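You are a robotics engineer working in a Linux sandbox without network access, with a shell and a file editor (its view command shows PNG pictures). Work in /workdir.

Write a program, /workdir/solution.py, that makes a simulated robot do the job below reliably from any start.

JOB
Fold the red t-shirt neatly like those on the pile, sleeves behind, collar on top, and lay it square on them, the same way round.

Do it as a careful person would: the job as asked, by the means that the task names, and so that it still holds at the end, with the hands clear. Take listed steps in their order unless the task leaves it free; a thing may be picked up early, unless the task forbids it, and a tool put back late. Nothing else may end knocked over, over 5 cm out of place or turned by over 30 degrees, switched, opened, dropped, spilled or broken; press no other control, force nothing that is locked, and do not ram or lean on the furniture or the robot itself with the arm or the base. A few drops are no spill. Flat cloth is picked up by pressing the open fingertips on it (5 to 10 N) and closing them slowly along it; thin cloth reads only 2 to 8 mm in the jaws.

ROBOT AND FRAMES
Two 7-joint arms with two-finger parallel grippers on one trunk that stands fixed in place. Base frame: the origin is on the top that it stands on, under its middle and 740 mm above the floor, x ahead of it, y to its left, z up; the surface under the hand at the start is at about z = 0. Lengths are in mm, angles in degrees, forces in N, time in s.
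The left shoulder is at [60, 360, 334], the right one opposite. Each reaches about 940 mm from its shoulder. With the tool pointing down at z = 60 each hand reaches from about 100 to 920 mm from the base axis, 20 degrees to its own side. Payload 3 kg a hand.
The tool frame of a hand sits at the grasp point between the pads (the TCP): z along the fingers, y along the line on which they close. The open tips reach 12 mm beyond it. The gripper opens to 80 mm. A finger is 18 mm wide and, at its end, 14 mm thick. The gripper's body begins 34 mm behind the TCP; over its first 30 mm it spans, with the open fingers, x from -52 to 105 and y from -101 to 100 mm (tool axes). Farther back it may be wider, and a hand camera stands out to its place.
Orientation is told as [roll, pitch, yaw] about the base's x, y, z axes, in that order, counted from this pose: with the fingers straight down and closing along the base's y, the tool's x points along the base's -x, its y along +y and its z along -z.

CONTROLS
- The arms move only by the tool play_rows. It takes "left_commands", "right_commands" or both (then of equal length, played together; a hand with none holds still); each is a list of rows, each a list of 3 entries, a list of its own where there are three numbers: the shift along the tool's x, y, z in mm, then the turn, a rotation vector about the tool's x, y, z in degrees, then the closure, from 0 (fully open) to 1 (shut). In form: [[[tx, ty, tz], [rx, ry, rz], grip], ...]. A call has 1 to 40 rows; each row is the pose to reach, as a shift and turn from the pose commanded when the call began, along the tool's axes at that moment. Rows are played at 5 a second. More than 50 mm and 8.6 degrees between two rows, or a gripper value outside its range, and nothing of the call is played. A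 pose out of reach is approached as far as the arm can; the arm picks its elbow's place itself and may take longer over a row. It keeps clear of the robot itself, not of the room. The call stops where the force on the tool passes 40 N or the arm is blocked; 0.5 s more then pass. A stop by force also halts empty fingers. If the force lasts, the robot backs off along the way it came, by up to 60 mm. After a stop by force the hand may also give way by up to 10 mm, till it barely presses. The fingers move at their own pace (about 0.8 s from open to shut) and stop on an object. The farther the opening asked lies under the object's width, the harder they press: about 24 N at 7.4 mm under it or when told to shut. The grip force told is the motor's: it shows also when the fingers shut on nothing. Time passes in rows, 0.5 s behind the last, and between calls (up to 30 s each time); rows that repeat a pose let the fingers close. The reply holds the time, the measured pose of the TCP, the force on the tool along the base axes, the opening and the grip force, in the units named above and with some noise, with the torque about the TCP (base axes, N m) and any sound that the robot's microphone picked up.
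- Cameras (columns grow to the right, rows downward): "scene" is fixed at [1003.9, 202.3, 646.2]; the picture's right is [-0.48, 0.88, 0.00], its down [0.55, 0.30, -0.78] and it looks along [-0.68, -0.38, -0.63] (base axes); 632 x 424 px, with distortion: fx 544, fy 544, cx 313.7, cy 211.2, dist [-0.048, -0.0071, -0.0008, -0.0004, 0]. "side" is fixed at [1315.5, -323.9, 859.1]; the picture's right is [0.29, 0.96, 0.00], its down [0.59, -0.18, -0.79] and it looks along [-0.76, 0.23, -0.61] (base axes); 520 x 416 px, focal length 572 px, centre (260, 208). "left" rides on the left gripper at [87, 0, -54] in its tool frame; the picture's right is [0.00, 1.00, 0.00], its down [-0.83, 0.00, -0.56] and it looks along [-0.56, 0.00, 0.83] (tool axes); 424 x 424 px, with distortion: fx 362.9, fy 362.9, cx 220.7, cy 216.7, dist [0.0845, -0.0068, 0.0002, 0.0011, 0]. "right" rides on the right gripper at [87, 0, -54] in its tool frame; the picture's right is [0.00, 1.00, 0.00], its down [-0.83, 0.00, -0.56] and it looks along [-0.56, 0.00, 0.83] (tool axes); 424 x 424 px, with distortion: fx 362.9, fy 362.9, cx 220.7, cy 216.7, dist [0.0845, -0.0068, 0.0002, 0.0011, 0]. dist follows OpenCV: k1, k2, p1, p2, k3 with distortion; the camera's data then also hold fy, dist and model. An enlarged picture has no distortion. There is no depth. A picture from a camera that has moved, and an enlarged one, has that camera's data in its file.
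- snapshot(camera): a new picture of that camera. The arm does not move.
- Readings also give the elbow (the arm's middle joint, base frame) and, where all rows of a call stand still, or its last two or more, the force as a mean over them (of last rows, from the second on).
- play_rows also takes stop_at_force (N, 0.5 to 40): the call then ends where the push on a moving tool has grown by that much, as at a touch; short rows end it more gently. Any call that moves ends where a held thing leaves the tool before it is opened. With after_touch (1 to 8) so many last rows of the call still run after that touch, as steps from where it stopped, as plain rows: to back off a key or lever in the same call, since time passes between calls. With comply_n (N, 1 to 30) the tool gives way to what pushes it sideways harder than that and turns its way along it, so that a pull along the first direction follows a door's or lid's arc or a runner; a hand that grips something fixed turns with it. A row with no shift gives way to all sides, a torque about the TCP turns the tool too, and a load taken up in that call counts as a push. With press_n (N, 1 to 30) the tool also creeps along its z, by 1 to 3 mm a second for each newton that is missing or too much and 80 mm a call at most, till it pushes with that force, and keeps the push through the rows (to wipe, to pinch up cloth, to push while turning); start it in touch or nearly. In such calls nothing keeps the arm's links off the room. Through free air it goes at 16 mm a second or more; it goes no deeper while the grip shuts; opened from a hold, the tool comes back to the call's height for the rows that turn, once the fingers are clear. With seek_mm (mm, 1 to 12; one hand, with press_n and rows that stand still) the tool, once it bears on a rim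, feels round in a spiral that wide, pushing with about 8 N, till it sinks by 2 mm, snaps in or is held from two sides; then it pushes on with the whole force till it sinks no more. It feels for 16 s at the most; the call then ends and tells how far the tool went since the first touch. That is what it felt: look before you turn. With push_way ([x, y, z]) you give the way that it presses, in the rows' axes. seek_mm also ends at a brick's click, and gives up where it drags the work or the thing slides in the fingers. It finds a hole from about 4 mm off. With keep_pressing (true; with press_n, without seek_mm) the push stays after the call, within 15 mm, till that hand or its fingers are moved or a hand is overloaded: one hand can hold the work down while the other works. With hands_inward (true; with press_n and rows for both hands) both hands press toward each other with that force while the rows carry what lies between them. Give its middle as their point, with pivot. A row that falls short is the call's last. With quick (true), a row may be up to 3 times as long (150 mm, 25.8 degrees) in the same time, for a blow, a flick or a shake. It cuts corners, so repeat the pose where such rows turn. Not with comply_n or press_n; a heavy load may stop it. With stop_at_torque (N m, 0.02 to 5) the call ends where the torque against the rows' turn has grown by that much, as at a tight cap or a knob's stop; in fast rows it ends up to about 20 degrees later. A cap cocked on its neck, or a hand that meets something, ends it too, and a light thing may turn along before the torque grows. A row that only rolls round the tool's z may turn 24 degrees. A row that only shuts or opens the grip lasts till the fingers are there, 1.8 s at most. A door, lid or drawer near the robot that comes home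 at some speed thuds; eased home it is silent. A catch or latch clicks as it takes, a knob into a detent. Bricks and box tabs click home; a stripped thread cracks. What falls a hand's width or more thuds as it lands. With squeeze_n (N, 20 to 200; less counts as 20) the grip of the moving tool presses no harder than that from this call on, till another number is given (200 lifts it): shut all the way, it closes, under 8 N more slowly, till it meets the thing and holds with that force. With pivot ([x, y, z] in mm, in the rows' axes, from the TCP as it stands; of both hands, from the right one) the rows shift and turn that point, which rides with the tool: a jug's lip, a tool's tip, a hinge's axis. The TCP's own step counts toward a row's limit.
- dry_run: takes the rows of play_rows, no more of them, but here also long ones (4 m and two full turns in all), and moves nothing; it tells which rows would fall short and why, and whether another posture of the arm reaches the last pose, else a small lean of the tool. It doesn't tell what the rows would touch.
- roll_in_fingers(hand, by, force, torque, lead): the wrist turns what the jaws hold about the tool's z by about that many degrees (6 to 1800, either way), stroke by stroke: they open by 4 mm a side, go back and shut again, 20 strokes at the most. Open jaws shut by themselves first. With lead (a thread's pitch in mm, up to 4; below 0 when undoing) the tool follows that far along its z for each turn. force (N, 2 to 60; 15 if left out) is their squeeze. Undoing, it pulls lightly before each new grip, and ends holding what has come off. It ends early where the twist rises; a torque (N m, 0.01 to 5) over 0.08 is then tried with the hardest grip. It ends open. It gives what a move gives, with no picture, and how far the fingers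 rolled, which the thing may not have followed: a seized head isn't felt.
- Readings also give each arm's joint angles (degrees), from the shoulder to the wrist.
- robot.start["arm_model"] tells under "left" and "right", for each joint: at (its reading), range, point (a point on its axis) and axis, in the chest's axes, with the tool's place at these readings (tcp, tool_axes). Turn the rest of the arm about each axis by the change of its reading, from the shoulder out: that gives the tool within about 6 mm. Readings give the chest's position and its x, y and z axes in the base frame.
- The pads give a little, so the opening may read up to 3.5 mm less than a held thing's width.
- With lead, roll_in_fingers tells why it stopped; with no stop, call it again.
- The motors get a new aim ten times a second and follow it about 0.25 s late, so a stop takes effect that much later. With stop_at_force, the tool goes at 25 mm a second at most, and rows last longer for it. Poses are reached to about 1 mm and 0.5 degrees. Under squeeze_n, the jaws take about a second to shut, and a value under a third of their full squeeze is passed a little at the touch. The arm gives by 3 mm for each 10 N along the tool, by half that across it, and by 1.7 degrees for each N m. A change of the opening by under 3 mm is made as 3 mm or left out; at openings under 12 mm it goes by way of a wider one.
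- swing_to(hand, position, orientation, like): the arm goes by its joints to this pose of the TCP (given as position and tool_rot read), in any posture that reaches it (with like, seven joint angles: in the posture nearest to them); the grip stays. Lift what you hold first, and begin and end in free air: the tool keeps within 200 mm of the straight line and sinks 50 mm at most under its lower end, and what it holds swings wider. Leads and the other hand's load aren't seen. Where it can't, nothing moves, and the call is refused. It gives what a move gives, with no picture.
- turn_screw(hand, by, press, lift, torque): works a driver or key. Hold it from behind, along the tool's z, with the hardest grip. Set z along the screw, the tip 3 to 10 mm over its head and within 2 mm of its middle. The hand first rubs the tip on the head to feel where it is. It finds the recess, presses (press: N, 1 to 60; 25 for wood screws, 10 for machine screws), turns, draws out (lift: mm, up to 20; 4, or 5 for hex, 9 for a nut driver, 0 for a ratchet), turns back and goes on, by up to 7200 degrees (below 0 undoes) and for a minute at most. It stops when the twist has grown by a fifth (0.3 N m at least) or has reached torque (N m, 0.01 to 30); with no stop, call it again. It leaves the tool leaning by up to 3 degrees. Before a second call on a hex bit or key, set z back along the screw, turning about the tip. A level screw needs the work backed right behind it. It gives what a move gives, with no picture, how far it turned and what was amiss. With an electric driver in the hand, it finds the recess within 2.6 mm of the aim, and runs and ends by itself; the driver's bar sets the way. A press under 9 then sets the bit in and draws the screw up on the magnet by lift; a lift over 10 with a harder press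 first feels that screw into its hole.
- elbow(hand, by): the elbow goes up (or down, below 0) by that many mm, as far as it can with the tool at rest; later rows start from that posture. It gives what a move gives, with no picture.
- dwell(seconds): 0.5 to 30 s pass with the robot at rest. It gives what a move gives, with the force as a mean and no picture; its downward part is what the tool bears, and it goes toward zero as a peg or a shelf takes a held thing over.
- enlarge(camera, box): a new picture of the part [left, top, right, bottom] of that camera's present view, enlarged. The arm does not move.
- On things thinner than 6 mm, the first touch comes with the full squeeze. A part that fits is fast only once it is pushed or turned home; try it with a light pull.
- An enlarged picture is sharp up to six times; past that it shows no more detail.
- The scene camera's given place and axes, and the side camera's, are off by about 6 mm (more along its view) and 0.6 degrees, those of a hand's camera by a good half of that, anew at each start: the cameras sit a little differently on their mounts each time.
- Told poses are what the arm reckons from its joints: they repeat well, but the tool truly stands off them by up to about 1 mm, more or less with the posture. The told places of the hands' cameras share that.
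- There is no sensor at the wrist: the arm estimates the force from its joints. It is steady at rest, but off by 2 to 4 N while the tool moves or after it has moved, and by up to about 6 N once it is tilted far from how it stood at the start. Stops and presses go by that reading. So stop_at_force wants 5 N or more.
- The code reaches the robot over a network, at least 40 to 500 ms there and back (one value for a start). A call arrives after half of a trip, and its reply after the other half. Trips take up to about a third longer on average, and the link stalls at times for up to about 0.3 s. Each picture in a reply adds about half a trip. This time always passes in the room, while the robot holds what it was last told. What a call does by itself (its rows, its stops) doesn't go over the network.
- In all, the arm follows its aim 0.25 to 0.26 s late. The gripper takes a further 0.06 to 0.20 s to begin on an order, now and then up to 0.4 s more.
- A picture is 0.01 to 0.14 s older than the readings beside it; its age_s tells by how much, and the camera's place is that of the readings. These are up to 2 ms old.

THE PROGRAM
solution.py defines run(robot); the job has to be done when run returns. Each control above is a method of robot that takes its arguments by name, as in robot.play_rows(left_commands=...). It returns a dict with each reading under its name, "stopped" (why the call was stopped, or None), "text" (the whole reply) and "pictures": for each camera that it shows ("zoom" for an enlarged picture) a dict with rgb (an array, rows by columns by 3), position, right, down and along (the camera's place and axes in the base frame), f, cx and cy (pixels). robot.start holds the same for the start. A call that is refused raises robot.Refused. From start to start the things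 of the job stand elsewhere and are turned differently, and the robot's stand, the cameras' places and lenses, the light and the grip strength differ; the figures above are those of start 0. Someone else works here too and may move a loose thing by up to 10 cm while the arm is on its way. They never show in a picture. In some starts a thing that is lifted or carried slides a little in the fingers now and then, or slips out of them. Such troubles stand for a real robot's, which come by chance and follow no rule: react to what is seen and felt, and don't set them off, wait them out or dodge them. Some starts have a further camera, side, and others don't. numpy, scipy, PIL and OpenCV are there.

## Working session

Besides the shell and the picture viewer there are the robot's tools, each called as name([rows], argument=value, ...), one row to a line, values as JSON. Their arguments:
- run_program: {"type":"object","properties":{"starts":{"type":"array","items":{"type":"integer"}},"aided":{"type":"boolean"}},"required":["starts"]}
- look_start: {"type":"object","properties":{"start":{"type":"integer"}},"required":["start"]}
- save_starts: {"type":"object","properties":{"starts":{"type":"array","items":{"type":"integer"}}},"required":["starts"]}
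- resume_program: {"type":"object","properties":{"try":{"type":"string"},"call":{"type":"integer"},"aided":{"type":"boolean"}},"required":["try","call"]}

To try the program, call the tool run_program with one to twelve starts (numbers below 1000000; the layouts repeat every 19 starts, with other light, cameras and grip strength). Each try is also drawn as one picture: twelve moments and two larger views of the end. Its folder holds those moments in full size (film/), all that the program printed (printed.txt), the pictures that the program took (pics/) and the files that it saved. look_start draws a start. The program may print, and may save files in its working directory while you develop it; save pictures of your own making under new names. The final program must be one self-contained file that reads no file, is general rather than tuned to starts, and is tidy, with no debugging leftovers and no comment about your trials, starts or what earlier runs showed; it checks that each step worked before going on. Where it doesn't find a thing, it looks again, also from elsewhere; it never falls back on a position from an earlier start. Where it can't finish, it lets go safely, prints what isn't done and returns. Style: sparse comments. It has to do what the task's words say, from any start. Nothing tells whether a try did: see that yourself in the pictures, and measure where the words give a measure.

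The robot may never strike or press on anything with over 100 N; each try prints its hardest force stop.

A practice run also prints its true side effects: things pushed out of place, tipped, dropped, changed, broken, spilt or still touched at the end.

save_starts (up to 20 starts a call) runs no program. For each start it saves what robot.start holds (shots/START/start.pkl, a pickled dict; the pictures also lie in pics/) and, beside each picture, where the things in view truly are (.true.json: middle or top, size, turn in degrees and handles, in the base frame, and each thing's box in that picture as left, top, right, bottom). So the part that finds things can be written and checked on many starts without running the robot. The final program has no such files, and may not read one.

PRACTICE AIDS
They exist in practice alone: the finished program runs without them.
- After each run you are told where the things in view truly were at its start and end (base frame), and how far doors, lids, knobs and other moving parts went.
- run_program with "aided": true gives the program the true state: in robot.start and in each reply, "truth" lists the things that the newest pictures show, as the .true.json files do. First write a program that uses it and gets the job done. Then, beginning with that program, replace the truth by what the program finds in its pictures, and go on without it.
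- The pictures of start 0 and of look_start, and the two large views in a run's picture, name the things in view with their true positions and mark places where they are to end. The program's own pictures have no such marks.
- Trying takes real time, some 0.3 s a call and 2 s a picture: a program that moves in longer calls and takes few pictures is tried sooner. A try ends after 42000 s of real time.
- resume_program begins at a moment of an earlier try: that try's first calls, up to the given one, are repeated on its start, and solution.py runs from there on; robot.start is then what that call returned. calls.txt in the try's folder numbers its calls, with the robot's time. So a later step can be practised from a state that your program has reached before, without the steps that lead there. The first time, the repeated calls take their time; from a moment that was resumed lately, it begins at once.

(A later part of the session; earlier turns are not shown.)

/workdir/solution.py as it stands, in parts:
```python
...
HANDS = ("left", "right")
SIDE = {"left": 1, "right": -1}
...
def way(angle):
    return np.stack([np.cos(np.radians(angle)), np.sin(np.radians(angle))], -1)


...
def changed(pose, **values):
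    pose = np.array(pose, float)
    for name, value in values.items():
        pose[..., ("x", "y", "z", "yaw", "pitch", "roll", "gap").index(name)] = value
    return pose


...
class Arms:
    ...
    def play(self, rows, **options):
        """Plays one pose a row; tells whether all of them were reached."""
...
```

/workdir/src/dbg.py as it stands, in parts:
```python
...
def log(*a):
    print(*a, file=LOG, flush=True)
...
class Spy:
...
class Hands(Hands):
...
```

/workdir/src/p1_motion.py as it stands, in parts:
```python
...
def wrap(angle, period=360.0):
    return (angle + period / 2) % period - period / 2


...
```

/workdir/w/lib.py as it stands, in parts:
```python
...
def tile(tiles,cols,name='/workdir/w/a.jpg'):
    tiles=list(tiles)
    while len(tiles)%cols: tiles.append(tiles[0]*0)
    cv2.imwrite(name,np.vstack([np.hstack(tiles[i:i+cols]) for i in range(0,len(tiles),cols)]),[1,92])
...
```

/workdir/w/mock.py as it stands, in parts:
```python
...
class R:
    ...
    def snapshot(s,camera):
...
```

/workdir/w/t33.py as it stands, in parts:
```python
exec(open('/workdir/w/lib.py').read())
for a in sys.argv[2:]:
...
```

run_program(starts=[0,1,3,4,5,6], aided=true)

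```text
start 0: the program ran to its end; ended at 95 s after 980 calls; force stops 0; side effects: none; picture: runs/018_start0/film.png
truly, at the start (base frame, mm): small red t-shirt middle [596.0, -58.0, 22.0], its own corners (two of the hem, then the upper outer ends) [[541.0, -66.0, 3.0], [601.0, -54.0, 2.0], [610.0, -127.0, 1.0], [586.0, 64.0, 2.0]], the middle of its top edge [650.0, -38.0, 2.0], 22% lying open; folded blue t-shirt middle [618.0, -447.0, 31.0], turned 1.0 degrees; folded green t-shirt middle [615.0, -449.0, 10.0], turned -1.0 degrees; green lead middle [395.0, 328.0, 11.0]; yellow lead middle [395.0, -388.0, 11.0]; red lead middle [395.0, -472.0, 11.0]; lead board middle [365.0, 370.0, 4.0], turned -90.0 degrees; cable board middle [365.0, -430.0, 4.0], turned -90.0 degrees; blue lead middle [395.0, 412.0, 11.0]; green plug middle [274.0, 307.0, 15.0], turned -90.0 degrees; green plug middle [274.0, 349.0, 15.0], turned -90.0 degrees; yellow plug middle [274.0, -367.0, 15.0], turned -90.0 degrees; blue plug middle [272.0, 391.0, 15.0], turned -90.0 degrees; yellow plug middle [274.0, -409.0, 15.0], turned -90.0 degrees
truly, at the end (base frame, mm): small red t-shirt middle [596.0, -58.0, 22.0], its own corners (two of the hem, then the upper outer ends) [[541.0, -66.0, 3.0], [601.0, -54.0, 2.0], [610.0, -127.0, 1.0], [586.0, 64.0, 2.0]], the middle of its top edge [650.0, -38.0, 2.0], 22% lying open; red lead middle [395.0, -472.0, 11.0]; blue lead middle [395.0, 412.0, 11.0]; cable board middle [365.0, -430.0, 4.0], turned -90.0 degrees; yellow lead middle [395.0, -388.0, 11.0]; red plug middle [274.0, -493.0, 15.0], turned -90.0 degrees; lead board middle [365.0, 370.0, 4.0], turned -90.0 degrees; red plug middle [274.0, -451.0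, 15.0], turned -90.0 degrees; blue plug middle [272.0, 433.0, 15.0], turned -90.0 degrees; folded blue t-shirt middle [618.0, -447.0, 31.0], turned 1.0 degrees; green lead middle [395.0, 328.0, 11.0]; yellow plug middle [274.0, -409.0, 15.0], turned -90.0 degrees; blue plug middle [272.0, 391.0, 15.0], turned -90.0 degrees; folded green t-shirt middle [615.0, -449.0, 10.0], turned -1.0 degrees; yellow plug middle [274.0, -367.0, 15.0], turned -90.0 degrees; green plug middle [274.0, 349.0, 15.0], turned -90.0 degrees

start 1: the program ran to its end; ended at 182 s after 801 calls; force stops 0; side effects: none; picture: runs/018_start1/film.png
truly, at the start (base frame, mm): small red t-shirt middle [573.0, 31.0, 22.0], its own corners (two of the hem, then the upper outer ends) [[526.0, 1.0, 3.0], [576.0, 37.0, 2.0], [614.0, -26.0, 1.0], [514.0, 139.0, 2.0]], the middle of its top edge [614.0, 72.0, 2.0], 22% lying open; folded blue t-shirt middle [618.0, -347.0, 31.0], turned 1.0 degrees; folded green t-shirt middle [615.0, -349.0, 10.0], turned -1.0 degrees; yellow lead middle [395.0, -288.0, 11.0]; red lead middle [395.0, -372.0, 11.0]; green lead middle [395.0, 428.0, 11.0]; cable board middle [365.0, -330.0, 4.0], turned -90.0 degrees
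truly, at the end (base frame, mm): small red t-shirt middle [573.0, 31.0, 22.0], its own corners (two of the hem, then the upper outer ends) [[526.0, 1.0, 3.0], [576.0, 37.0, 2.0], [614.0, -26.0, 1.0], [514.0, 139.0, 2.0]], the middle of its top edge [614.0, 72.0, 2.0], 22% lying open; blue lead middle [395.0, 512.0, 11.0]; green lead middle [395.0, 428.0, 11.0]; lead board middle [365.0, 470.0, 4.0], turned -90.0 degrees; red lead middle [395.0, -372.0, 11.0]; blue plug middle [272.0, 491.0, 15.0], turned -90.0 degrees; blue plug middle [272.0, 533.0, 15.0], turned -90.0 degrees; green plug middle [274.0, 449.0, 15.0], turned -90.0 degrees; green plug middle [274.0, 407.0, 15.0], turned -90.0 degrees; red plug middle [274.0, -393.0, 15.0], turned -90.0 degrees; cable board middle [365.0, -330.0, 4.0], turned -90.0 degrees; red plug middle [274.0, -351.0, 15.0], turned -90.0 degrees; yellow lead middle [395.0, -288.0, 11.0]; folded blue t-shirt middle [618.0, -347.0, 31.0], turned 1.0 degrees; folded green t-shirt middle [615.0, -349.0, 10.0], turned -1.0 degrees; yellow plug middle [274.0, -309.0, 15.0], turned -90.0 degrees

start 3: the program ran to its end; ended at 235 s after 679 calls; force stops 0; side effects: none; picture: runs/018_start3/film.png
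truly, at the start (base frame, mm): small red t-shirt middle [569.0, -19.0, 22.0], its own corners (two of the hem, then the upper outer ends) [[519.0, -44.0, 3.0], [573.0, -13.0, 2.0], [604.0, -80.0, 1.0], [521.0, 94.0, 2.0]], the middle of its top edge [614.0, 17.0, 2.0], 22% lying open; folded blue t-shirt middle [568.0, -447.0, 31.0], turned 1.0 degrees; yellow lead middle [345.0, -388.0, 11.0]; folded green t-shirt middle [565.0, -449.0, 10.0], turned -1.0 degrees; cable board middle [315.0, -430.0, 4.0], turned -90.0 degrees; red lead middle [345.0, -472.0, 11.0]; yellow plug middle [224.0, -367.0, 15.0], turned -90.0 degrees; green lead middle [345.0, 328.0, 11.0]; yellow plug middle [224.0, -409.0, 15.0], turned -90.0 degrees; blue lead middle [345.0, 412.0, 11.0]; red plug middle [224.0, -451.0, 15.0], turned -90.0 degrees; lead board middle [315.0, 370.0, 4.0], turned -90.0 degrees; red plug middle [224.0, -493.0, 15.0], turned -90.0 degrees
truly, at the end (base frame, mm): small red t-shirt middle [569.0, -19.0, 22.0], its own corners (two of the hem, then the upper outer ends) [[519.0, -44.0, 3.0], [573.0, -13.0, 2.0], [604.0, -80.0, 1.0], [521.0, 94.0, 2.0]], the middle of its top edge [614.0, 17.0, 2.0], 22% lying open; red lead middle [345.0, -472.0, 11.0]; folded blue t-shirt middle [568.0, -447.0, 31.0], turned 1.0 degrees; blue lead middle [345.0, 412.0, 11.0]; yellow lead middle [345.0, -388.0, 11.0]; folded green t-shirt middle [565.0, -449.0, 10.0], turned -1.0 degrees; cable board middle [315.0, -430.0, 4.0], turned -90.0 degrees; lead board middle [315.0, 370.0, 4.0], turned -90.0 degrees; green lead middle [345.0, 328.0, 11.0]; red plug middle [224.0, -493.0, 15.0], turned -90.0 degrees; red plug middle [224.0, -451.0, 15.0], turned -90.0 degrees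; blue plug middle [222.0, 433.0, 15.0], turned -90.0 degrees; yellow plug middle [224.0, -409.0, 15.0], turned -90.0 degrees; blue plug middle [222.0, 391.0, 15.0], turned -90.0 degrees; yellow plug middle [224.0, -367.0, 15.0], turned -90.0 degrees; green plug middle [224.0, 349.0, 15.0], turned -90.0 degrees

start 4: the program ran to its end; ended at 155 s after 827 calls; force stops 0; side effects: none; picture: runs/018_start4/film.png
truly, at the start (base frame, mm): small red t-shirt middle [557.0, -6.0, 22.0], its own corners (two of the hem, then the upper outer ends) [[502.0, -11.0, 3.0], [563.0, -2.0, 2.0], [567.0, -76.0, 1.0], [555.0, 117.0, 2.0]], the middle of its top edge [612.0, 11.0, 2.0], 22% lying open; green lead middle [395.0, 378.0, 11.0]; yellow lead middle [395.0, -338.0, 11.0]; lead board middle [365.0, 420.0, 4.0], turned -90.0 degrees; blue lead middle [395.0, 462.0, 11.0]; folded blue t-shirt middle [618.0, -397.0, 31.0], turned 1.0 degrees; green plug middle [274.0, 357.0, 15.0], turned -90.0 degrees; cable board middle [365.0, -380.0, 4.0], turned -90.0 degrees; folded green t-shirt middle [615.0, -399.0, 10.0], turned -1.0 degrees; yellow plug middle [274.0, -317.0, 15.0], turned -90.0 degrees; red lead middle [395.0, -422.0, 11.0]; green plug middle [274.0, 399.0, 15.0], turned -90.0 degrees; yellow plug middle [274.0, -359.0, 15.0], turned -90.0 degrees; blue plug middle [272.0, 441.0, 15.0], turned -90.0 degrees
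truly, at the end (base frame, mm): small red t-shirt middle [557.0, -6.0, 22.0], its own corners (two of the hem, then the upper outer ends) [[502.0, -11.0, 3.0], [563.0, -2.0, 2.0], [567.0, -76.0, 1.0], [555.0, 117.0, 2.0]], the middle of its top edge [612.0, 11.0, 2.0], 22% lying open; blue lead middle [395.0, 462.0, 11.0]; red lead middle [395.0, -422.0, 11.0]; lead board middle [365.0, 420.0, 4.0], turned -90.0 degrees; green lead middle [395.0, 378.0, 11.0]; cable board middle [365.0, -380.0, 4.0], turned -90.0 degrees; blue plug middle [272.0, 483.0, 15.0], turned -90.0 degrees; red plug middle [274.0, -443.0, 15.0], turned -90.0 degrees; blue plug middle [272.0, 441.0, 15.0], turned -90.0 degrees; yellow lead middle [395.0, -338.0, 11.0]; red plug middle [274.0, -401.0, 15.0], turned -90.0 degrees; green plug middle [274.0, 399.0, 15.0], turned -90.0 degrees; folded blue t-shirt middle [618.0, -397.0, 31.0], turned 1.0 degrees; yellow plug middle [274.0, -359.0, 15.0], turned -90.0 degrees; green plug middle [274.0, 357.0, 15.0], turned -90.0 degrees; folded green t-shirt middle [615.0, -399.0, 10.0], turned -1.0 degrees

start 5: the program ran to its end; ended at 126 s after 851 calls; force stops 0; side effects: none; picture: runs/018_start5/film.png
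truly, at the start (base frame, mm): small red t-shirt middle [584.0, 42.0, 22.0], its own corners (two of the hem, then the upper outer ends) [[534.0, 18.0, 3.0], [588.0, 48.0, 2.0], [617.0, -20.0, 1.0], [538.0, 156.0, 2.0]], the middle of its top edge [629.0, 78.0, 2.0], 22% lying open; folded blue t-shirt middle [568.0, -397.0, 31.0], turned 1.0 degrees; folded green t-shirt middle [565.0, -399.0, 10.0], turned -1.0 degrees; green lead middle [345.0, 378.0, 11.0]; lead board middle [315.0, 420.0, 4.0], turned -90.0 degrees; blue lead middle [345.0, 462.0, 11.0]; yellow lead middle [345.0, -338.0, 11.0]; green plug middle [224.0, 357.0, 15.0], turned -90.0 degrees; green plug middle [224.0, 399.0, 15.0], turned -90.0 degrees; red lead middle [345.0, -422.0, 11.0]; blue plug middle [222.0, 441.0, 15.0], turned -90.0 degrees; cable board middle [315.0, -380.0, 4.0], turned -90.0 degrees
truly, at the end (base frame, mm): small red t-shirt middle [584.0, 42.0, 22.0], its own corners (two of the hem, then the upper outer ends) [[534.0, 18.0, 3.0], [588.0, 48.0, 2.0], [617.0, -20.0, 1.0], [538.0, 156.0, 2.0]], the middle of its top edge [629.0, 78.0, 2.0], 22% lying open; blue lead middle [345.0, 462.0, 11.0]; red lead middle [345.0, -422.0, 11.0]; folded blue t-shirt middle [568.0, -397.0, 31.0], turned 1.0 degrees; green lead middle [345.0, 378.0, 11.0]; lead board middle [315.0, 420.0, 4.0], turned -90.0 degrees; folded green t-shirt middle [565.0, -399.0, 10.0], turned -1.0 degrees; cable board middle [315.0, -380.0, 4.0], turned -90.0 degrees; yellow lead middle [345.0, -338.0, 11.0]; blue plug middle [222.0, 483.0, 15.0], turned -90.0 degrees; red plug middle [224.0, -443.0, 15.0], turned -90.0 degrees; blue plug middle [222.0, 441.0, 15.0], turned -90.0 degrees; red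 plug middle [224.0, -401.0, 15.0], turned -90.0 degrees; green plug middle [224.0, 399.0, 15.0], turned -90.0 degrees; yellow plug middle [224.0, -359.0, 15.0], turned -90.0 degrees; green plug middle [224.0, 357.0, 15.0], turned -90.0 degrees

start 6: the program ran to its end; ended at 189 s after 742 calls; force stops 0; side effects: none; picture: runs/018_start6/film.png
truly, at the start (base frame, mm): small red t-shirt middle [547.0, -208.0, 22.0], its own corners (two of the hem, then the upper outer ends) [[501.0, -239.0, 3.0], [550.0, -202.0, 2.0], [590.0, -264.0, 1.0], [485.0, -102.0, 2.0]], the middle of its top edge [587.0, -166.0, 2.0], 22% lying open; folded blue t-shirt middle [568.0, -547.0, 31.0], turned 1.0 degrees; folded green t-shirt middle [565.0, -549.0, 10.0], turned -1.0 degrees; yellow lead middle [345.0, -488.0, 11.0]; green lead middle [345.0, 228.0, 11.0]
truly, at the end (base frame, mm): small red t-shirt middle [547.0, -208.0, 22.0], its own corners (two of the hem, then the upper outer ends) [[501.0, -239.0, 3.0], [550.0, -202.0, 2.0], [590.0, -264.0, 1.0], [485.0, -102.0, 2.0]], the middle of its top edge [587.0, -166.0, 2.0], 22% lying open; yellow lead middle [345.0, -488.0, 11.0]; folded blue t-shirt middle [568.0, -547.0, 31.0], turned 1.0 degrees; red lead middle [345.0, -572.0, 11.0]; cable board middle [315.0, -530.0, 4.0], turned -90.0 degrees; folded green t-shirt middle [565.0, -549.0, 10.0], turned -1.0 degrees; blue lead middle [345.0, 312.0, 11.0]; lead board middle [315.0, 270.0, 4.0], turned -90.0 degrees; green lead middle [345.0, 228.0, 11.0]; green plug middle [224.0, 249.0, 15.0], turned -90.0 degrees; green plug middle [224.0, 207.0, 15.0], turned -90.0 degrees
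```

resume_program(try="017_start38", call=102, aided=true)

```text
start 38: the program ran to its end; ended at 272 s after 15 calls; force stops 1, the hardest at 51 N; side effects: none; picture: runs/019_start38/film.png
truly, at the start (base frame, mm): small red t-shirt middle [596.0, -58.0, 22.0], its own corners (two of the hem, then the upper outer ends) [[541.0, -66.0, 3.0], [601.0, -54.0, 2.0], [610.0, -127.0, 1.0], [586.0, 64.0, 2.0]], the middle of its top edge [650.0, -38.0, 2.0], 22% lying open; folded blue t-shirt middle [618.0, -447.0, 31.0], turned 1.0 degrees; folded green t-shirt middle [615.0, -449.0, 10.0], turned -1.0 degrees; yellow lead middle [395.0, -388.0, 11.0]; cable board middle [365.0, -430.0, 4.0], turned -90.0 degrees; yellow plug middle [274.0, -367.0, 15.0], turned -90.0 degrees; green lead middle [395.0, 328.0, 11.0]
truly, at the end (base frame, mm): small red t-shirt middle [491.0, -133.0, 17.0], its own corners (two of the hem, then the upper outer ends) [[566.0, -199.0, 14.0], [493.0, -216.0, 17.0], [421.0, -173.0, 13.0], [571.0, -108.0, 13.0]], the middle of its top edge [549.0, -218.0, 9.0], 27% lying open; yellow lead middle [395.0, -388.0, 11.0]; cable board middle [365.0, -430.0, 4.0], turned -90.0 degrees; yellow plug middle [274.0, -367.0, 15.0], turned -90.0 degrees; red lead middle [395.0, -472.0, 11.0]; folded blue t-shirt middle [618.0, -447.0, 31.0], turned 1.0 degrees; yellow plug middle [274.0, -409.0, 15.0], turned -90.0 degrees; folded green t-shirt middle [615.0, -449.0, 10.0], turned -1.0 degrees; red plug middle [274.0, -451.0, 15.0], turned -90.0 degrees; red plug middle [274.0, -493.0, 15.0], turned -90.0 degrees
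```

```bash
cd /workdir; cat runs/019_start38/log.txt; head -c 900 runs/018_start0/log.txt; python3 - <<'E'
exec(open('/workdir/w/lib.py').read())
tile([cv2.resize(cv2.imread(f'/workdir/runs/019_start38/r_{t}_{c}.jpg'),(424,424)) for t in 'abc' for c in ('left','right','zoom')],3)
import collections
D=[json.loads(l) for f in glob.glob('/workdir/runs/018*/dry.jsonl') for l in open(f)]
c=collections.Counter(re.sub(r'[\d.]+','#',d['text'])[:150] for d in D)
print(len(D)); [print(n,repr(t)) for t,n in c.most_common(6)]
print([d['text'] for d in D if len(d['text'])>200][:2])
E
```

```text
 #1 let_go n10 R2076 t266.4 l[592, -198] z108.1 w30.0 F-1 r[459, -268] z107.6 w29.4 F0 
 #2 release_exp n3 R2118 t269.1 l[592, -198] z150.1 w29.8 F-1 r[459, -268] z151.3 w29.4 F1 
 #3 release_exp n1 R2142 t271.2 l[592, -198] z149.7 w80.0 F-1 r[459, -268] z151.0 w80.0 F1 
{'stopped': None, 'text': 'left hand would fall short: row 18, 20 (row 18: joint 4 at its end (1 is at the shoulder); short by 50.0 mm and 0.0 degrees; another posture of the arm reaches the last pose)\nright hand would fall short: row 17, 18, 19, 20 (row 17: the arm would meet the other arm; short by 44.0 mm and 1.0 degrees; no clear posture reaches the last pose from here; it does with the tool turned by [10.0, 11.0, 2.0] degrees about the base axes)', 'left hand would fall short': 'row 18, 20 (row 18: joint 4 at its end (1 is at the shoulder); short by 50.0 mm and 0.0 degrees; another posture of the arm reaches the last pose)', 'right hand would fall short': 'row 17, 18, 19, 20 (row 17: the arm would meet the other arm; short by 44.0 mm and 1.0 degrees; no clear posture reaches the last pose from here; it does with the tool turned by [10.0, 11.0, 2.0] degrees about the base axes)', 't4874
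1677 'every row is in reach'
680 'left hand would fall short: row # (row #: the arm would meet the other arm; short by # mm and # degrees; another posture of the arm reaches the last p'
209 'left hand would fall short: row #, # (row #: the arm would meet the other arm; short by # mm and # degrees; another posture of the arm reaches the las'
155 'left hand would fall short: row #, #, #, #, # (row #: joint # at its end (# is at the shoulder); short by # mm and # degrees; another posture of the a'
129 "right hand would fall short: row # (row #: the arm would meet the robot's body; short by # mm and # degrees; another posture of the arm reaches the la"
123 'left hand would fall short: row # (row #: joint # at its end (# is at the shoulder); short by # mm and # degrees; another posture of the arm reaches t'
["left hand would fall short: row 16, 20 (row 16: the arm would meet the robot's body; short by 20.0 mm and 1.0 degrees; another posture of the arm reaches the last pose)\nright hand would fall short: row 17 (row 17: the arm would meet the robot's body; short by 34.0 mm and 1.0 degrees; another posture of the arm reaches the last pose)", "left hand would fall short: row 19, 20 (row 19: the arm would meet the robot's body; short by 8.0 mm and 0.0 degrees; another posture of the arm reaches the last pose)\nright hand would fall short: row 15, 16, 17, 18, 19, 20 (row 15: joint 2, 4 at its end (1 is at the shoulder); short by 57.0 mm and 0.0 degrees; another posture of the arm reaches the last pose)"]
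```

View /workdir/w/a.jpg

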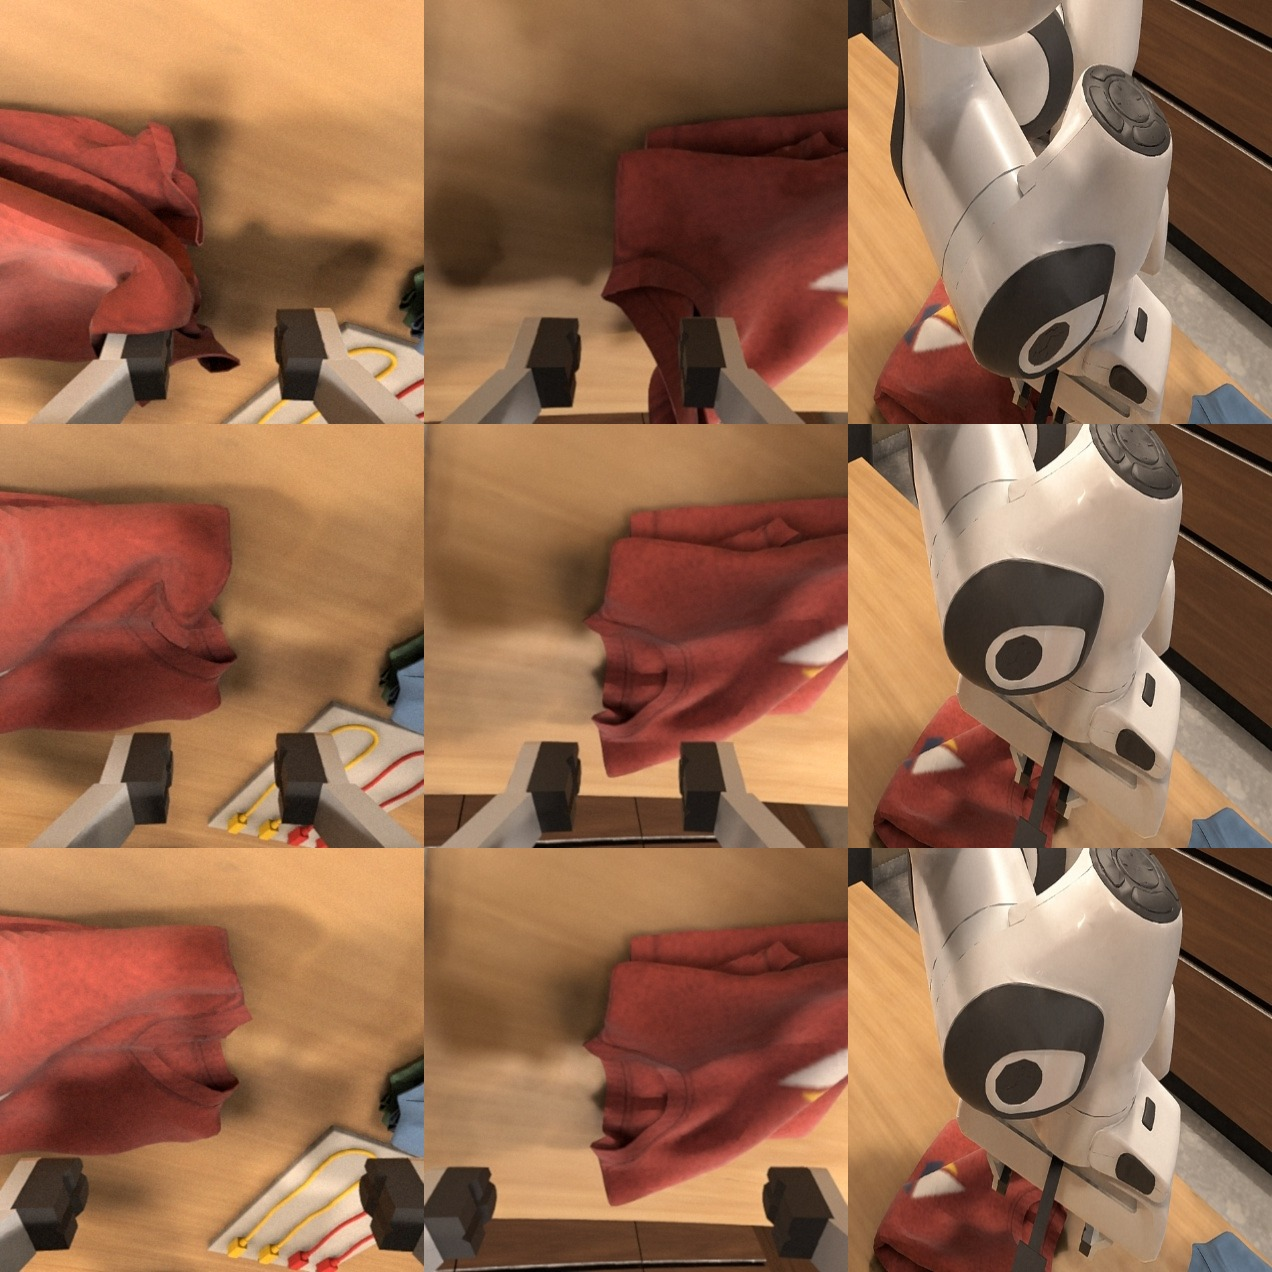

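```bash
cd /workdir; cp src/exp.py old/exp_dry.py; cat > src/exp.py <<'E'
def run(robot):
    hands = Hands(Spy(robot)); n = [0]
    def shots():
        for c in HANDS: cv2.imwrite(f'r_{n[0]}_{c}.jpg', robot.snapshot(camera=c)['pictures'][c]['rgb'][:, :, ::-1])
        n[0] += 1
    P = dict(hands.pose); d = way(-66)
    def go(*stages):
        hands.play({h: [changed(P[h] + np.r_[a * d, up, np.zeros(4)], gap=g) for a, up, g in stages] for h in HANDS}); shots()
    shots()
    go((6, 0, 12), (10.5, 0, 21), (15, 0, 30))
    go((15, 8, 30), (15, 25, 30))
    go((15, 50, 30), (15, 70, 30))
E
cat src/p*.py src/dbg.py src/exp.py > solution.py; cat > w/rel.py <<'E'
exec(open('/workdir/w/lib.py').read())
T=[]
for a in sys.argv[1:]:
    r,c=a.split(':'); f=sorted(glob.glob(f'/workdir/runs/{r}_*/r_*_{c}*.jpg'))
    T+=[cv2.resize(cv2.imread(x)[70:],(380,318)) for x in f]
tile(T,len(f))
E
```

```text
(no output)
```

resume_program(try="017_start38", call=102)

```text
start 38: the program ran to its end; ended at 269 s after 11 calls; force stops 0; side effects: kid tee is still touched; picture: runs/020_start38/film.png
truly, at the start (base frame, mm): small red t-shirt middle [596.0, -58.0, 22.0], its own corners (two of the hem, then the upper outer ends) [[541.0, -66.0, 3.0], [601.0, -54.0, 2.0], [610.0, -127.0, 1.0], [586.0, 64.0, 2.0]], the middle of its top edge [650.0, -38.0, 2.0], 22% lying open; folded blue t-shirt middle [618.0, -447.0, 31.0], turned 1.0 degrees; folded green t-shirt middle [615.0, -449.0, 10.0], turned -1.0 degrees; yellow lead middle [395.0, -388.0, 11.0]; cable board middle [365.0, -430.0, 4.0], turned -90.0 degrees; yellow plug middle [274.0, -367.0, 15.0], turned -90.0 degrees; green lead middle [395.0, 328.0, 11.0]
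truly, at the end (base frame, mm): small red t-shirt middle [483.0, -126.0, 20.0], its own corners (two of the hem, then the upper outer ends) [[564.0, -193.0, 26.0], [494.0, -214.0, 18.0], [421.0, -173.0, 12.0], [544.0, -88.0, 12.0]], the middle of its top edge [522.0, -199.0, 73.0], 26% lying open; yellow lead middle [395.0, -388.0, 11.0]; cable board middle [365.0, -430.0, 4.0], turned -90.0 degrees; yellow plug middle [274.0, -367.0, 15.0], turned -90.0 degrees; red lead middle [395.0, -472.0, 11.0]; folded blue t-shirt middle [618.0, -447.0, 31.0], turned 1.0 degrees; folded green t-shirt middle [615.0, -449.0, 10.0], turned -1.0 degrees
```

```bash
cd /workdir; python3 w/rel.py 020:l 020:r
```

```text
(no output)
```

View /workdir/w/a.jpg

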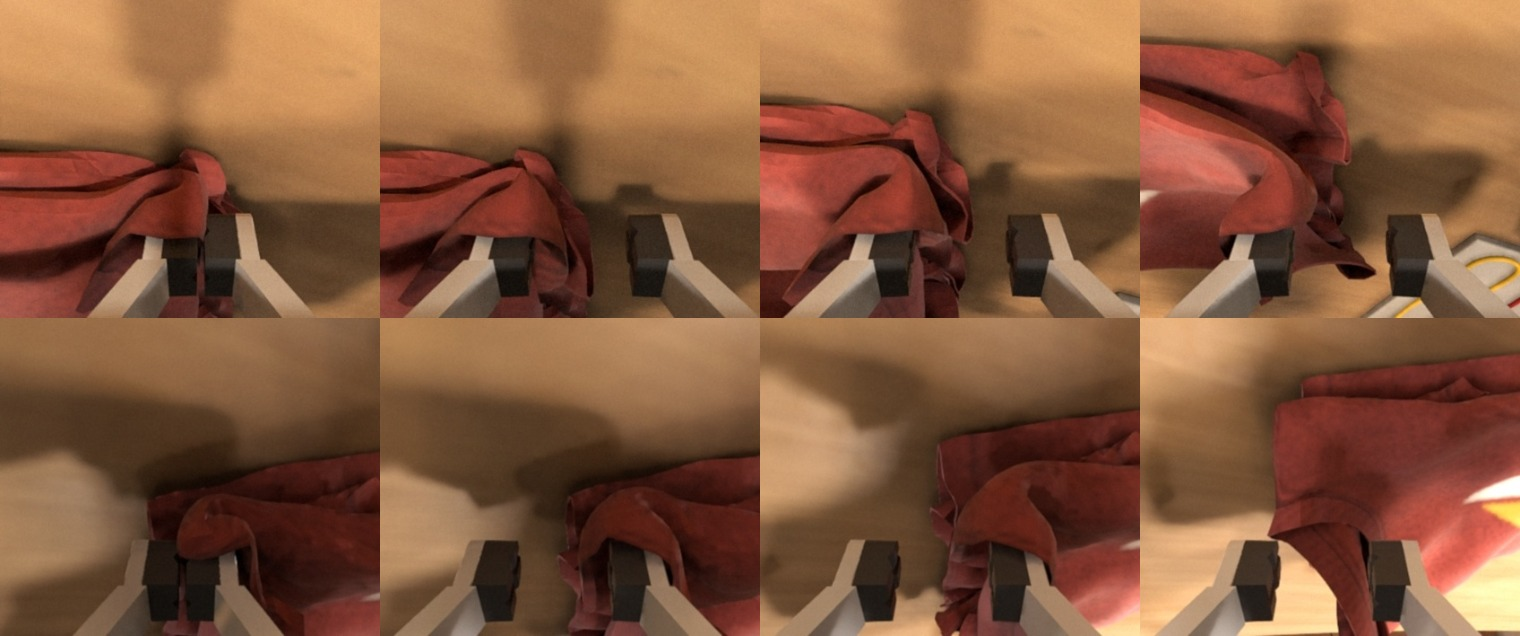

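```bash
cd /workdir; cat > src/exp.py <<'E'
def run(robot):
    import glob
    hands = Hands(Spy(robot)); n = [0]
    V = max(int(os.path.basename(f)[:3]) for f in glob.glob('/workdir/runs/0*')) - 21
    def shots():
        for c in HANDS: cv2.imwrite(f'r_{n[0]}_{c}.jpg', robot.snapshot(camera=c)['pictures'][c]['rgb'][:, :, ::-1])
        n[0] += 1
    P = dict(hands.pose); d = way(-66)
    def go(*stages, **k):
        hands.play({h: [changed(P[h] + np.r_[a * d + out * SIDE[h] * way(24), up, np.zeros(4)], gap=g) for a, out, up, g in stages] for h in HANDS}, **k); shots()
    O = ((6, 0, 0, 12), (10.5, 0, 0, 21), (15, 0, 0, 30))
    log('variant', V)
    if V == 0: go(*O, (25, 0, -5, 30), (35, 0, -8, 30), (48, 0, -8, 30)); go((48, 0, 8, 30), (48, 0, 30, 30), (48, 0, 55, 30))
    if V == 1: go((0, 0, 0, 20), (0, 0, 0, 40), (0, 0, 0, 50)); go((0, 0, 8, 50), (0, 0, 30, 50), (0, 0, 55, 50))
    if V == 2: go(*O, (20, 8, 0, 30), (25, 16, 0, 30), (30, 24, 2, 30)); go((30, 24, 8, 30), (30, 24, 30, 30), (30, 24, 55, 30))
    if V == 3: go(*O, (15, -8, 0, 30), (15, -16, 0, 30)); go((15, -16, 8, 30), (15, -16, 30, 30), (15, -16, 55, 30))
E
cat src/p*.py src/dbg.py src/exp.py > solution.py
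```

```text
(no output)
```

resume_program(try="017_start38", call=102)

```text
start 38: the program ran to its end; ended at 268 s after 6 calls; force stops 0; side effects: kid tee is still touched; picture: runs/021_start38/film.png
truly, at the start (base frame, mm): small red t-shirt middle [596.0, -58.0, 22.0], its own corners (two of the hem, then the upper outer ends) [[541.0, -66.0, 3.0], [601.0, -54.0, 2.0], [610.0, -127.0, 1.0], [586.0, 64.0, 2.0]], the middle of its top edge [650.0, -38.0, 2.0], 22% lying open; folded blue t-shirt middle [618.0, -447.0, 31.0], turned 1.0 degrees; folded green t-shirt middle [615.0, -449.0, 10.0], turned -1.0 degrees; yellow lead middle [395.0, -388.0, 11.0]; cable board middle [365.0, -430.0, 4.0], turned -90.0 degrees; yellow plug middle [274.0, -367.0, 15.0], turned -90.0 degrees; green lead middle [395.0, 328.0, 11.0]
truly, at the end (base frame, mm): small red t-shirt middle [494.0, -136.0, 18.0], its own corners (two of the hem, then the upper outer ends) [[568.0, -213.0, 21.0], [495.0, -222.0, 18.0], [426.0, -174.0, 13.0], [561.0, -105.0, 12.0]], the middle of its top edge [524.0, -216.0, 63.0], 25% lying open; yellow lead middle [395.0, -388.0, 11.0]; cable board middle [365.0, -430.0, 4.0], turned -90.0 degrees; red lead middle [395.0, -472.0, 11.0]; yellow plug middle [274.0, -367.0, 15.0], turned -90.0 degrees; folded blue t-shirt middle [618.0, -447.0, 31.0], turned 1.0 degrees; folded green t-shirt middle [615.0, -449.0, 10.0], turned -1.0 degrees
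```

resume_program(try="017_start38", call=102)

```text
start 38: the program ran to its end; ended at 268 s after 6 calls; force stops 0; side effects: none; picture: runs/022_start38/film.png
truly, at the start (base frame, mm): small red t-shirt middle [596.0, -58.0, 22.0], its own corners (two of the hem, then the upper outer ends) [[541.0, -66.0, 3.0], [601.0, -54.0, 2.0], [610.0, -127.0, 1.0], [586.0, 64.0, 2.0]], the middle of its top edge [650.0, -38.0, 2.0], 22% lying open; folded blue t-shirt middle [618.0, -447.0, 31.0], turned 1.0 degrees; folded green t-shirt middle [615.0, -449.0, 10.0], turned -1.0 degrees; yellow lead middle [395.0, -388.0, 11.0]; cable board middle [365.0, -430.0, 4.0], turned -90.0 degrees; yellow plug middle [274.0, -367.0, 15.0], turned -90.0 degrees; green lead middle [395.0, 328.0, 11.0]
truly, at the end (base frame, mm): small red t-shirt middle [480.0, -125.0, 15.0], its own corners (two of the hem, then the upper outer ends) [[564.0, -188.0, 26.0], [494.0, -213.0, 18.0], [421.0, -171.0, 12.0], [542.0, -87.0, 13.0]], the middle of its top edge [523.0, -218.0, 35.0], 26% lying open; yellow lead middle [395.0, -388.0, 11.0]; cable board middle [365.0, -430.0, 4.0], turned -90.0 degrees; yellow plug middle [274.0, -367.0, 15.0], turned -90.0 degrees; folded blue t-shirt middle [618.0, -447.0, 31.0], turned 1.0 degrees; folded green t-shirt middle [615.0, -449.0, 10.0], turned -1.0 degrees
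```

resume_program(try="017_start38", call=102)

```text
start 38: the program ran to its end; ended at 268 s after 6 calls; force stops 0; side effects: kid tee is still touched; picture: runs/023_start38/film.png
truly, at the start (base frame, mm): small red t-shirt middle [596.0, -58.0, 22.0], its own corners (two of the hem, then the upper outer ends) [[541.0, -66.0, 3.0], [601.0, -54.0, 2.0], [610.0, -127.0, 1.0], [586.0, 64.0, 2.0]], the middle of its top edge [650.0, -38.0, 2.0], 22% lying open; folded blue t-shirt middle [618.0, -447.0, 31.0], turned 1.0 degrees; folded green t-shirt middle [615.0, -449.0, 10.0], turned -1.0 degrees; yellow lead middle [395.0, -388.0, 11.0]; cable board middle [365.0, -430.0, 4.0], turned -90.0 degrees; yellow plug middle [274.0, -367.0, 15.0], turned -90.0 degrees; green lead middle [395.0, 328.0, 11.0]
truly, at the end (base frame, mm): small red t-shirt middle [493.0, -130.0, 19.0], its own corners (two of the hem, then the upper outer ends) [[578.0, -196.0, 18.0], [497.0, -218.0, 17.0], [424.0, -176.0, 15.0], [555.0, -91.0, 11.0]], the middle of its top edge [550.0, -201.0, 58.0], 27% lying open; yellow lead middle [395.0, -388.0, 11.0]; cable board middle [365.0, -430.0, 4.0], turned -90.0 degrees; yellow plug middle [274.0, -367.0, 15.0], turned -90.0 degrees; red lead middle [395.0, -472.0, 11.0]; folded blue t-shirt middle [618.0, -447.0, 31.0], turned 1.0 degrees; folded green t-shirt middle [615.0, -449.0, 10.0], turned -1.0 degrees
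```

resume_program(try="017_start38", call=102)

```text
start 38: the program ran to its end; ended at 268 s after 6 calls; force stops 0; side effects: none; picture: runs/024_start38/film.png
truly, at the start (base frame, mm): small red t-shirt middle [596.0, -58.0, 22.0], its own corners (two of the hem, then the upper outer ends) [[541.0, -66.0, 3.0], [601.0, -54.0, 2.0], [610.0, -127.0, 1.0], [586.0, 64.0, 2.0]], the middle of its top edge [650.0, -38.0, 2.0], 22% lying open; folded blue t-shirt middle [618.0, -447.0, 31.0], turned 1.0 degrees; folded green t-shirt middle [615.0, -449.0, 10.0], turned -1.0 degrees; yellow lead middle [395.0, -388.0, 11.0]; cable board middle [365.0, -430.0, 4.0], turned -90.0 degrees; yellow plug middle [274.0, -367.0, 15.0], turned -90.0 degrees; green lead middle [395.0, 328.0, 11.0]
truly, at the end (base frame, mm): small red t-shirt middle [480.0, -126.0, 15.0], its own corners (two of the hem, then the upper outer ends) [[561.0, -194.0, 25.0], [495.0, -213.0, 17.0], [421.0, -172.0, 12.0], [542.0, -89.0, 13.0]], the middle of its top edge [504.0, -193.0, 41.0], 25% lying open; yellow lead middle [395.0, -388.0, 11.0]; cable board middle [365.0, -430.0, 4.0], turned -90.0 degrees; yellow plug middle [274.0, -367.0, 15.0], turned -90.0 degrees; red lead middle [395.0, -472.0, 11.0]; folded blue t-shirt middle [618.0, -447.0, 31.0], turned 1.0 degrees; folded green t-shirt middle [615.0, -449.0, 10.0], turned -1.0 degrees
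```

```bash
cd /workdir; grep -h variant runs/02[1-4]*/log.txt; sed -i 's/^tile(T,len(f))/tile(T,4)/' w/rel.py; python3 w/rel.py 021:l 021:r 022:l 022:r 023:l 023:r 024:l 024:r
```

```text
variant 0
variant 1
variant 2
variant 3
```

View /workdir/w/a.jpg

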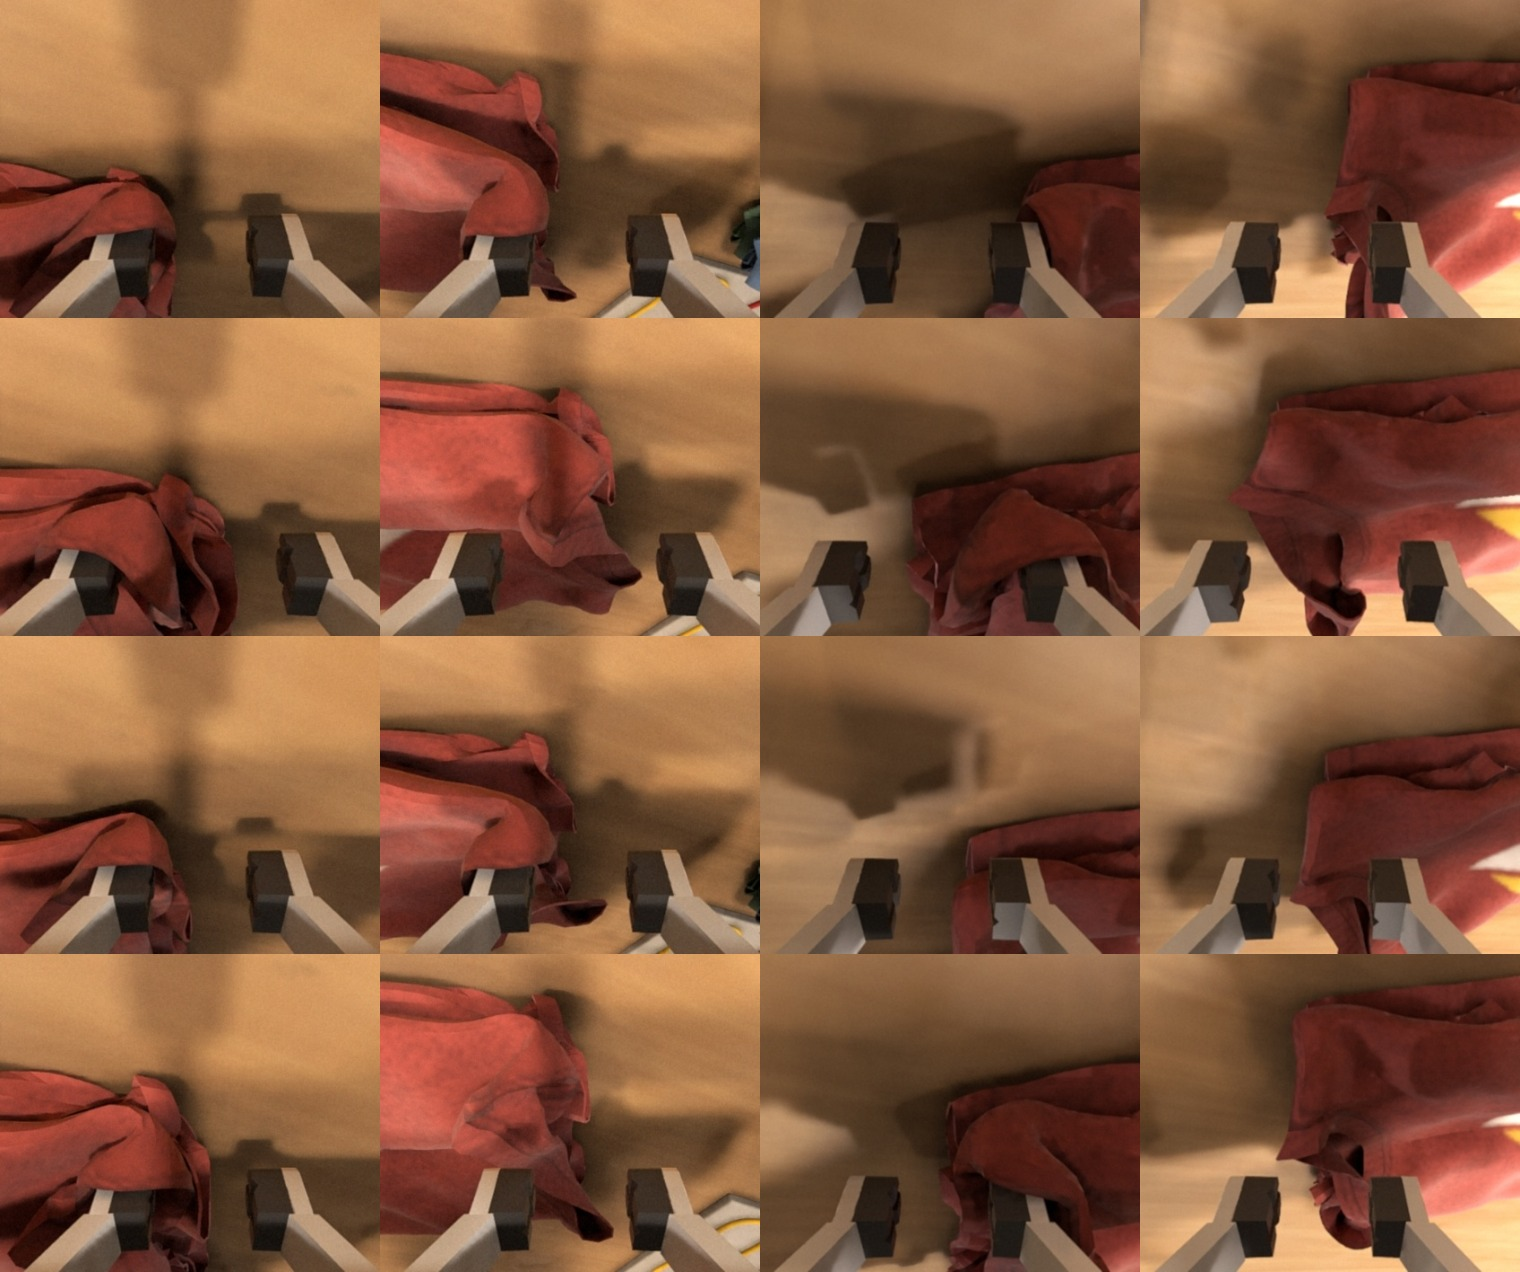

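```bash
cd /workdir
for r in 008 016 017; do for d in runs/${r}_start*; do awk -v s=${d#runs/} '/^== look/{k=$3} /^>> /{c=$3} / pinch n6/{w=$0} /^   (measured|packet)/{if(c~/hal/){n=split(w,a," w"); split(a[2],b," "); split(a[3],e," "); if (b[1]<15) print s,k,b[1],e[1],$5,$6,$7,$11; c=""}}' $d/log.txt; done; done | paste - - ; cat > w/t35.py <<'E'
exec(open('/workdir/w/lib.py').read())
import collections
D=[json.loads(l) for f in glob.glob('/workdir/runs/018*/dry.jsonl') for l in open(f)]
for d in D:
    d['bad']=sorted({int(x) for m in re.findall(r'short: row ([\d, ]+)',d['text']) for x in re.findall(r'\d+',m)})
    d['far']=abs(wrap(d['ang']))<90; d['a']=wrap(d['ang'],180)
    d['ok']=not [b for b in d['bad'] if 8<=b<=18]
if __name__=='__main__':
  print(sorted(collections.Counter(b for d in D for b in d['bad']).items()))
  for far in (1,0):
    print('far' if far else 'near')
    for a in range(-70,70,20):
        S=[d for d in D if d['far']==far and a<=d['a']<a+20]
        print(' ',a,len(S),'ok %.2f'%np.mean([d['ok'] for d in S]),'clean %.2f'%np.mean([not d['bad'] for d in S]))
    S=[d for d in D if d['far']==far and -58<=d['a']<-35 and d['mid'][0]<380]
    for end in (0,1):
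        print(' end',end,'rows pl, cols pr -20..15')
        for pl in range(-20,15,7):
            print('  ',pl,*[(lambda q:'%3d%%/%-3d'%(100*np.mean(q),len(q)) if len(q)>3 else '    -   ')([d['ok'] for d in S if pl<=d['par']['left'][end]<pl+7 and pr<=d['par']['right'][end]<pr+7]) for pr in range(-20,15,7)])
E
python3 w/t35.py
```

```text
008_start0 13 3.7 2.2 [184, 229] 0.92 90],	008_start1 18 4.0 2.6 [192, 223] 0.9 93],
008_start10 16 3.0 3.8 [252, 201] 0.86 110],	008_start11 15 4.5 5.2 [190, 235] 0.88 89],
008_start3 16 0.0 2.2 [230, 296] 0.76 81],	008_start4 14 2.0 2.4 [203, 220] 0.88 98],
008_start5 14 3.4 0.0 [411, 191] 0.85 196],	008_start6 14 2.5 2.2 [177, 219] 0.91 85],
008_start7 15 4.4 4.1 [197, 224] 0.9 91],	016_start20 14 2.1 4.1 [189, 217] 0.921 2856.0
016_start24 15 3.8 4.0 [166, 227] 0.917 2888.0	016_start24 29 4.4 2.9 [176, 213] 0.877 2924.0
016_start25 18 0.0 2.5 [176, 422] 0.898 0.0	016_start26 18 3.4 2.2 [175, 229] 0.899 3228.0
016_start27 12 2.3 2.5 [182, 214] 0.882 3052.0	016_start28 21 2.1 0.0 [181, 421] 0.887 0.0
016_start28 22 2.9 2.1 [180, 219] 0.889 2648.0	016_start29 17 2.4 3.1 [213, 229] 0.873 2932.0
016_start32 15 2.3 3.8 [186, 226] 0.902 2740.0	016_start36 20 2.6 2.6 [185, 230] 0.908 3044.0
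016_start37 13 3.4 1.5 [186, 431] 0.848 0.0	016_start37 14 4.6 4.2 [185, 228] 0.856 1304.0
016_start40 20 2.4 2.4 [188, 228] 0.897 2764.0	017_start30 13 4.3 4.0 [186, 424] 0.893 0.0
017_start30 14 3.6 4.7 [189, 215] 0.867 2908.0	017_start30 24 2.5 2.9 [217, 243] 0.783 1600.0
017_start31 15 2.6 2.4 [190, 419] 0.912 0.0	017_start31 16 2.7 2.0 [190, 227] 0.92 3036.0
017_start33 14 4.8  [210, 232] 0.889 2852.0	017_start33 23 2.4 2.4 [207, 231] 0.918 3124.0
017_start34 13 2.1 2.4 [177, 430] 0.914 0.0	017_start34 14 2.4 2.7 [184, 217] 0.883 2476.0
017_start35 18 2.3 2.8 [192, 226] 0.919 2788.0	017_start38 14 2.3 2.5 [225, 206] 0.815 1868.0
017_start38 25 2.9 2.3 [187, 218] 0.9 2616.0	017_start41 23 2.2 2.8 [201, 238] 0.901 2984.0
017_start42 15 2.7 2.3 [190, 222] 0.918 2024.0	017_start44 16 3.1 3.6 [205, 206] 0.871 1320.0
017_start48 16 2.4 2.4 [188, 215] 0.891 1140.0	017_start56 22 2.6 2.9 [189, 428] 0.908 0.0
017_start56 23 2.2 5.1 [210, 222] 0.843 2220.0	017_start59 16 2.4 2.6 [199, 217] 0.872 692.0
[(5, 3), (6, 63), (7, 187), (8, 558), (9, 699), (10, 673), (11, 405), (12, 449), (13, 531), (14, 678), (15, 869), (16, 1140), (17, 1487), (18, 1606), (19, 1720), (20, 1959)]
far
  -70 514 ok 0.52 clean 0.44
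  -50 741 ok 0.51 clean 0.32
  -30 569 ok 0.44 clean 0.27
  -10 147 ok 0.65 clean 0.50
  10 166 ok 0.55 clean 0.34
  30 145 ok 0.50 clean 0.29
  50 122 ok 0.22 clean 0.19
 end 0 rows pl, cols pr -20..15
   -20     -     41%/12   59%/37   77%/57   77%/9  
   -13  20%/5    36%/36   61%/67   78%/73   81%/27 
   -6  28%/46   35%/65   58%/56   68%/22      -   
   1   8%/61   13%/59   58%/24      -        -   
   8   0%/5     8%/23   44%/9       -        -   
 end 1 rows pl, cols pr -20..15
   -20     -     45%/11   45%/33   47%/51   40%/5  
   -13  41%/12   69%/39   47%/78   41%/58   54%/24 
   -6  42%/40   39%/84   59%/62   53%/30   60%/5  
   1  40%/57   44%/58   71%/21      -        -   
   8  14%/7    50%/18   80%/5       -        -   
near
  -70 522 ok 0.34 clean 0.28
  -50 787 ok 0.41 clean 0.38
  -30 631 ok 0.35 clean 0.35
  -10 101 ok 0.54 clean 0.54
  10 129 ok 0.48 clean 0.48
  30 143 ok 0.38 clean 0.36
  50 157 ok 0.25 clean 0.22
 end 0 rows pl, cols pr -20..15
   -20     -     53%/15   44%/52   12%/65   12%/8  
   -13  50%/16   37%/40   27%/72   12%/64    5%/20 
   -6  36%/41   48%/66   38%/49   19%/26   28%/7  
   1  26%/56   48%/52   66%/21   66%/6       -   
   8     -     46%/26      -        -        -   
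 end 1 rows pl, cols pr -20..15
   -20     -     37%/8    43%/46   39%/48      -   
   -13   6%/15   18%/33   44%/75   54%/46   58%/24 
   -6  20%/40   31%/77   47%/57   35%/28      -   
   1  14%/70   25%/60   40%/30   25%/4       -   
   8  20%/5    20%/25   28%/7       -        -   
```

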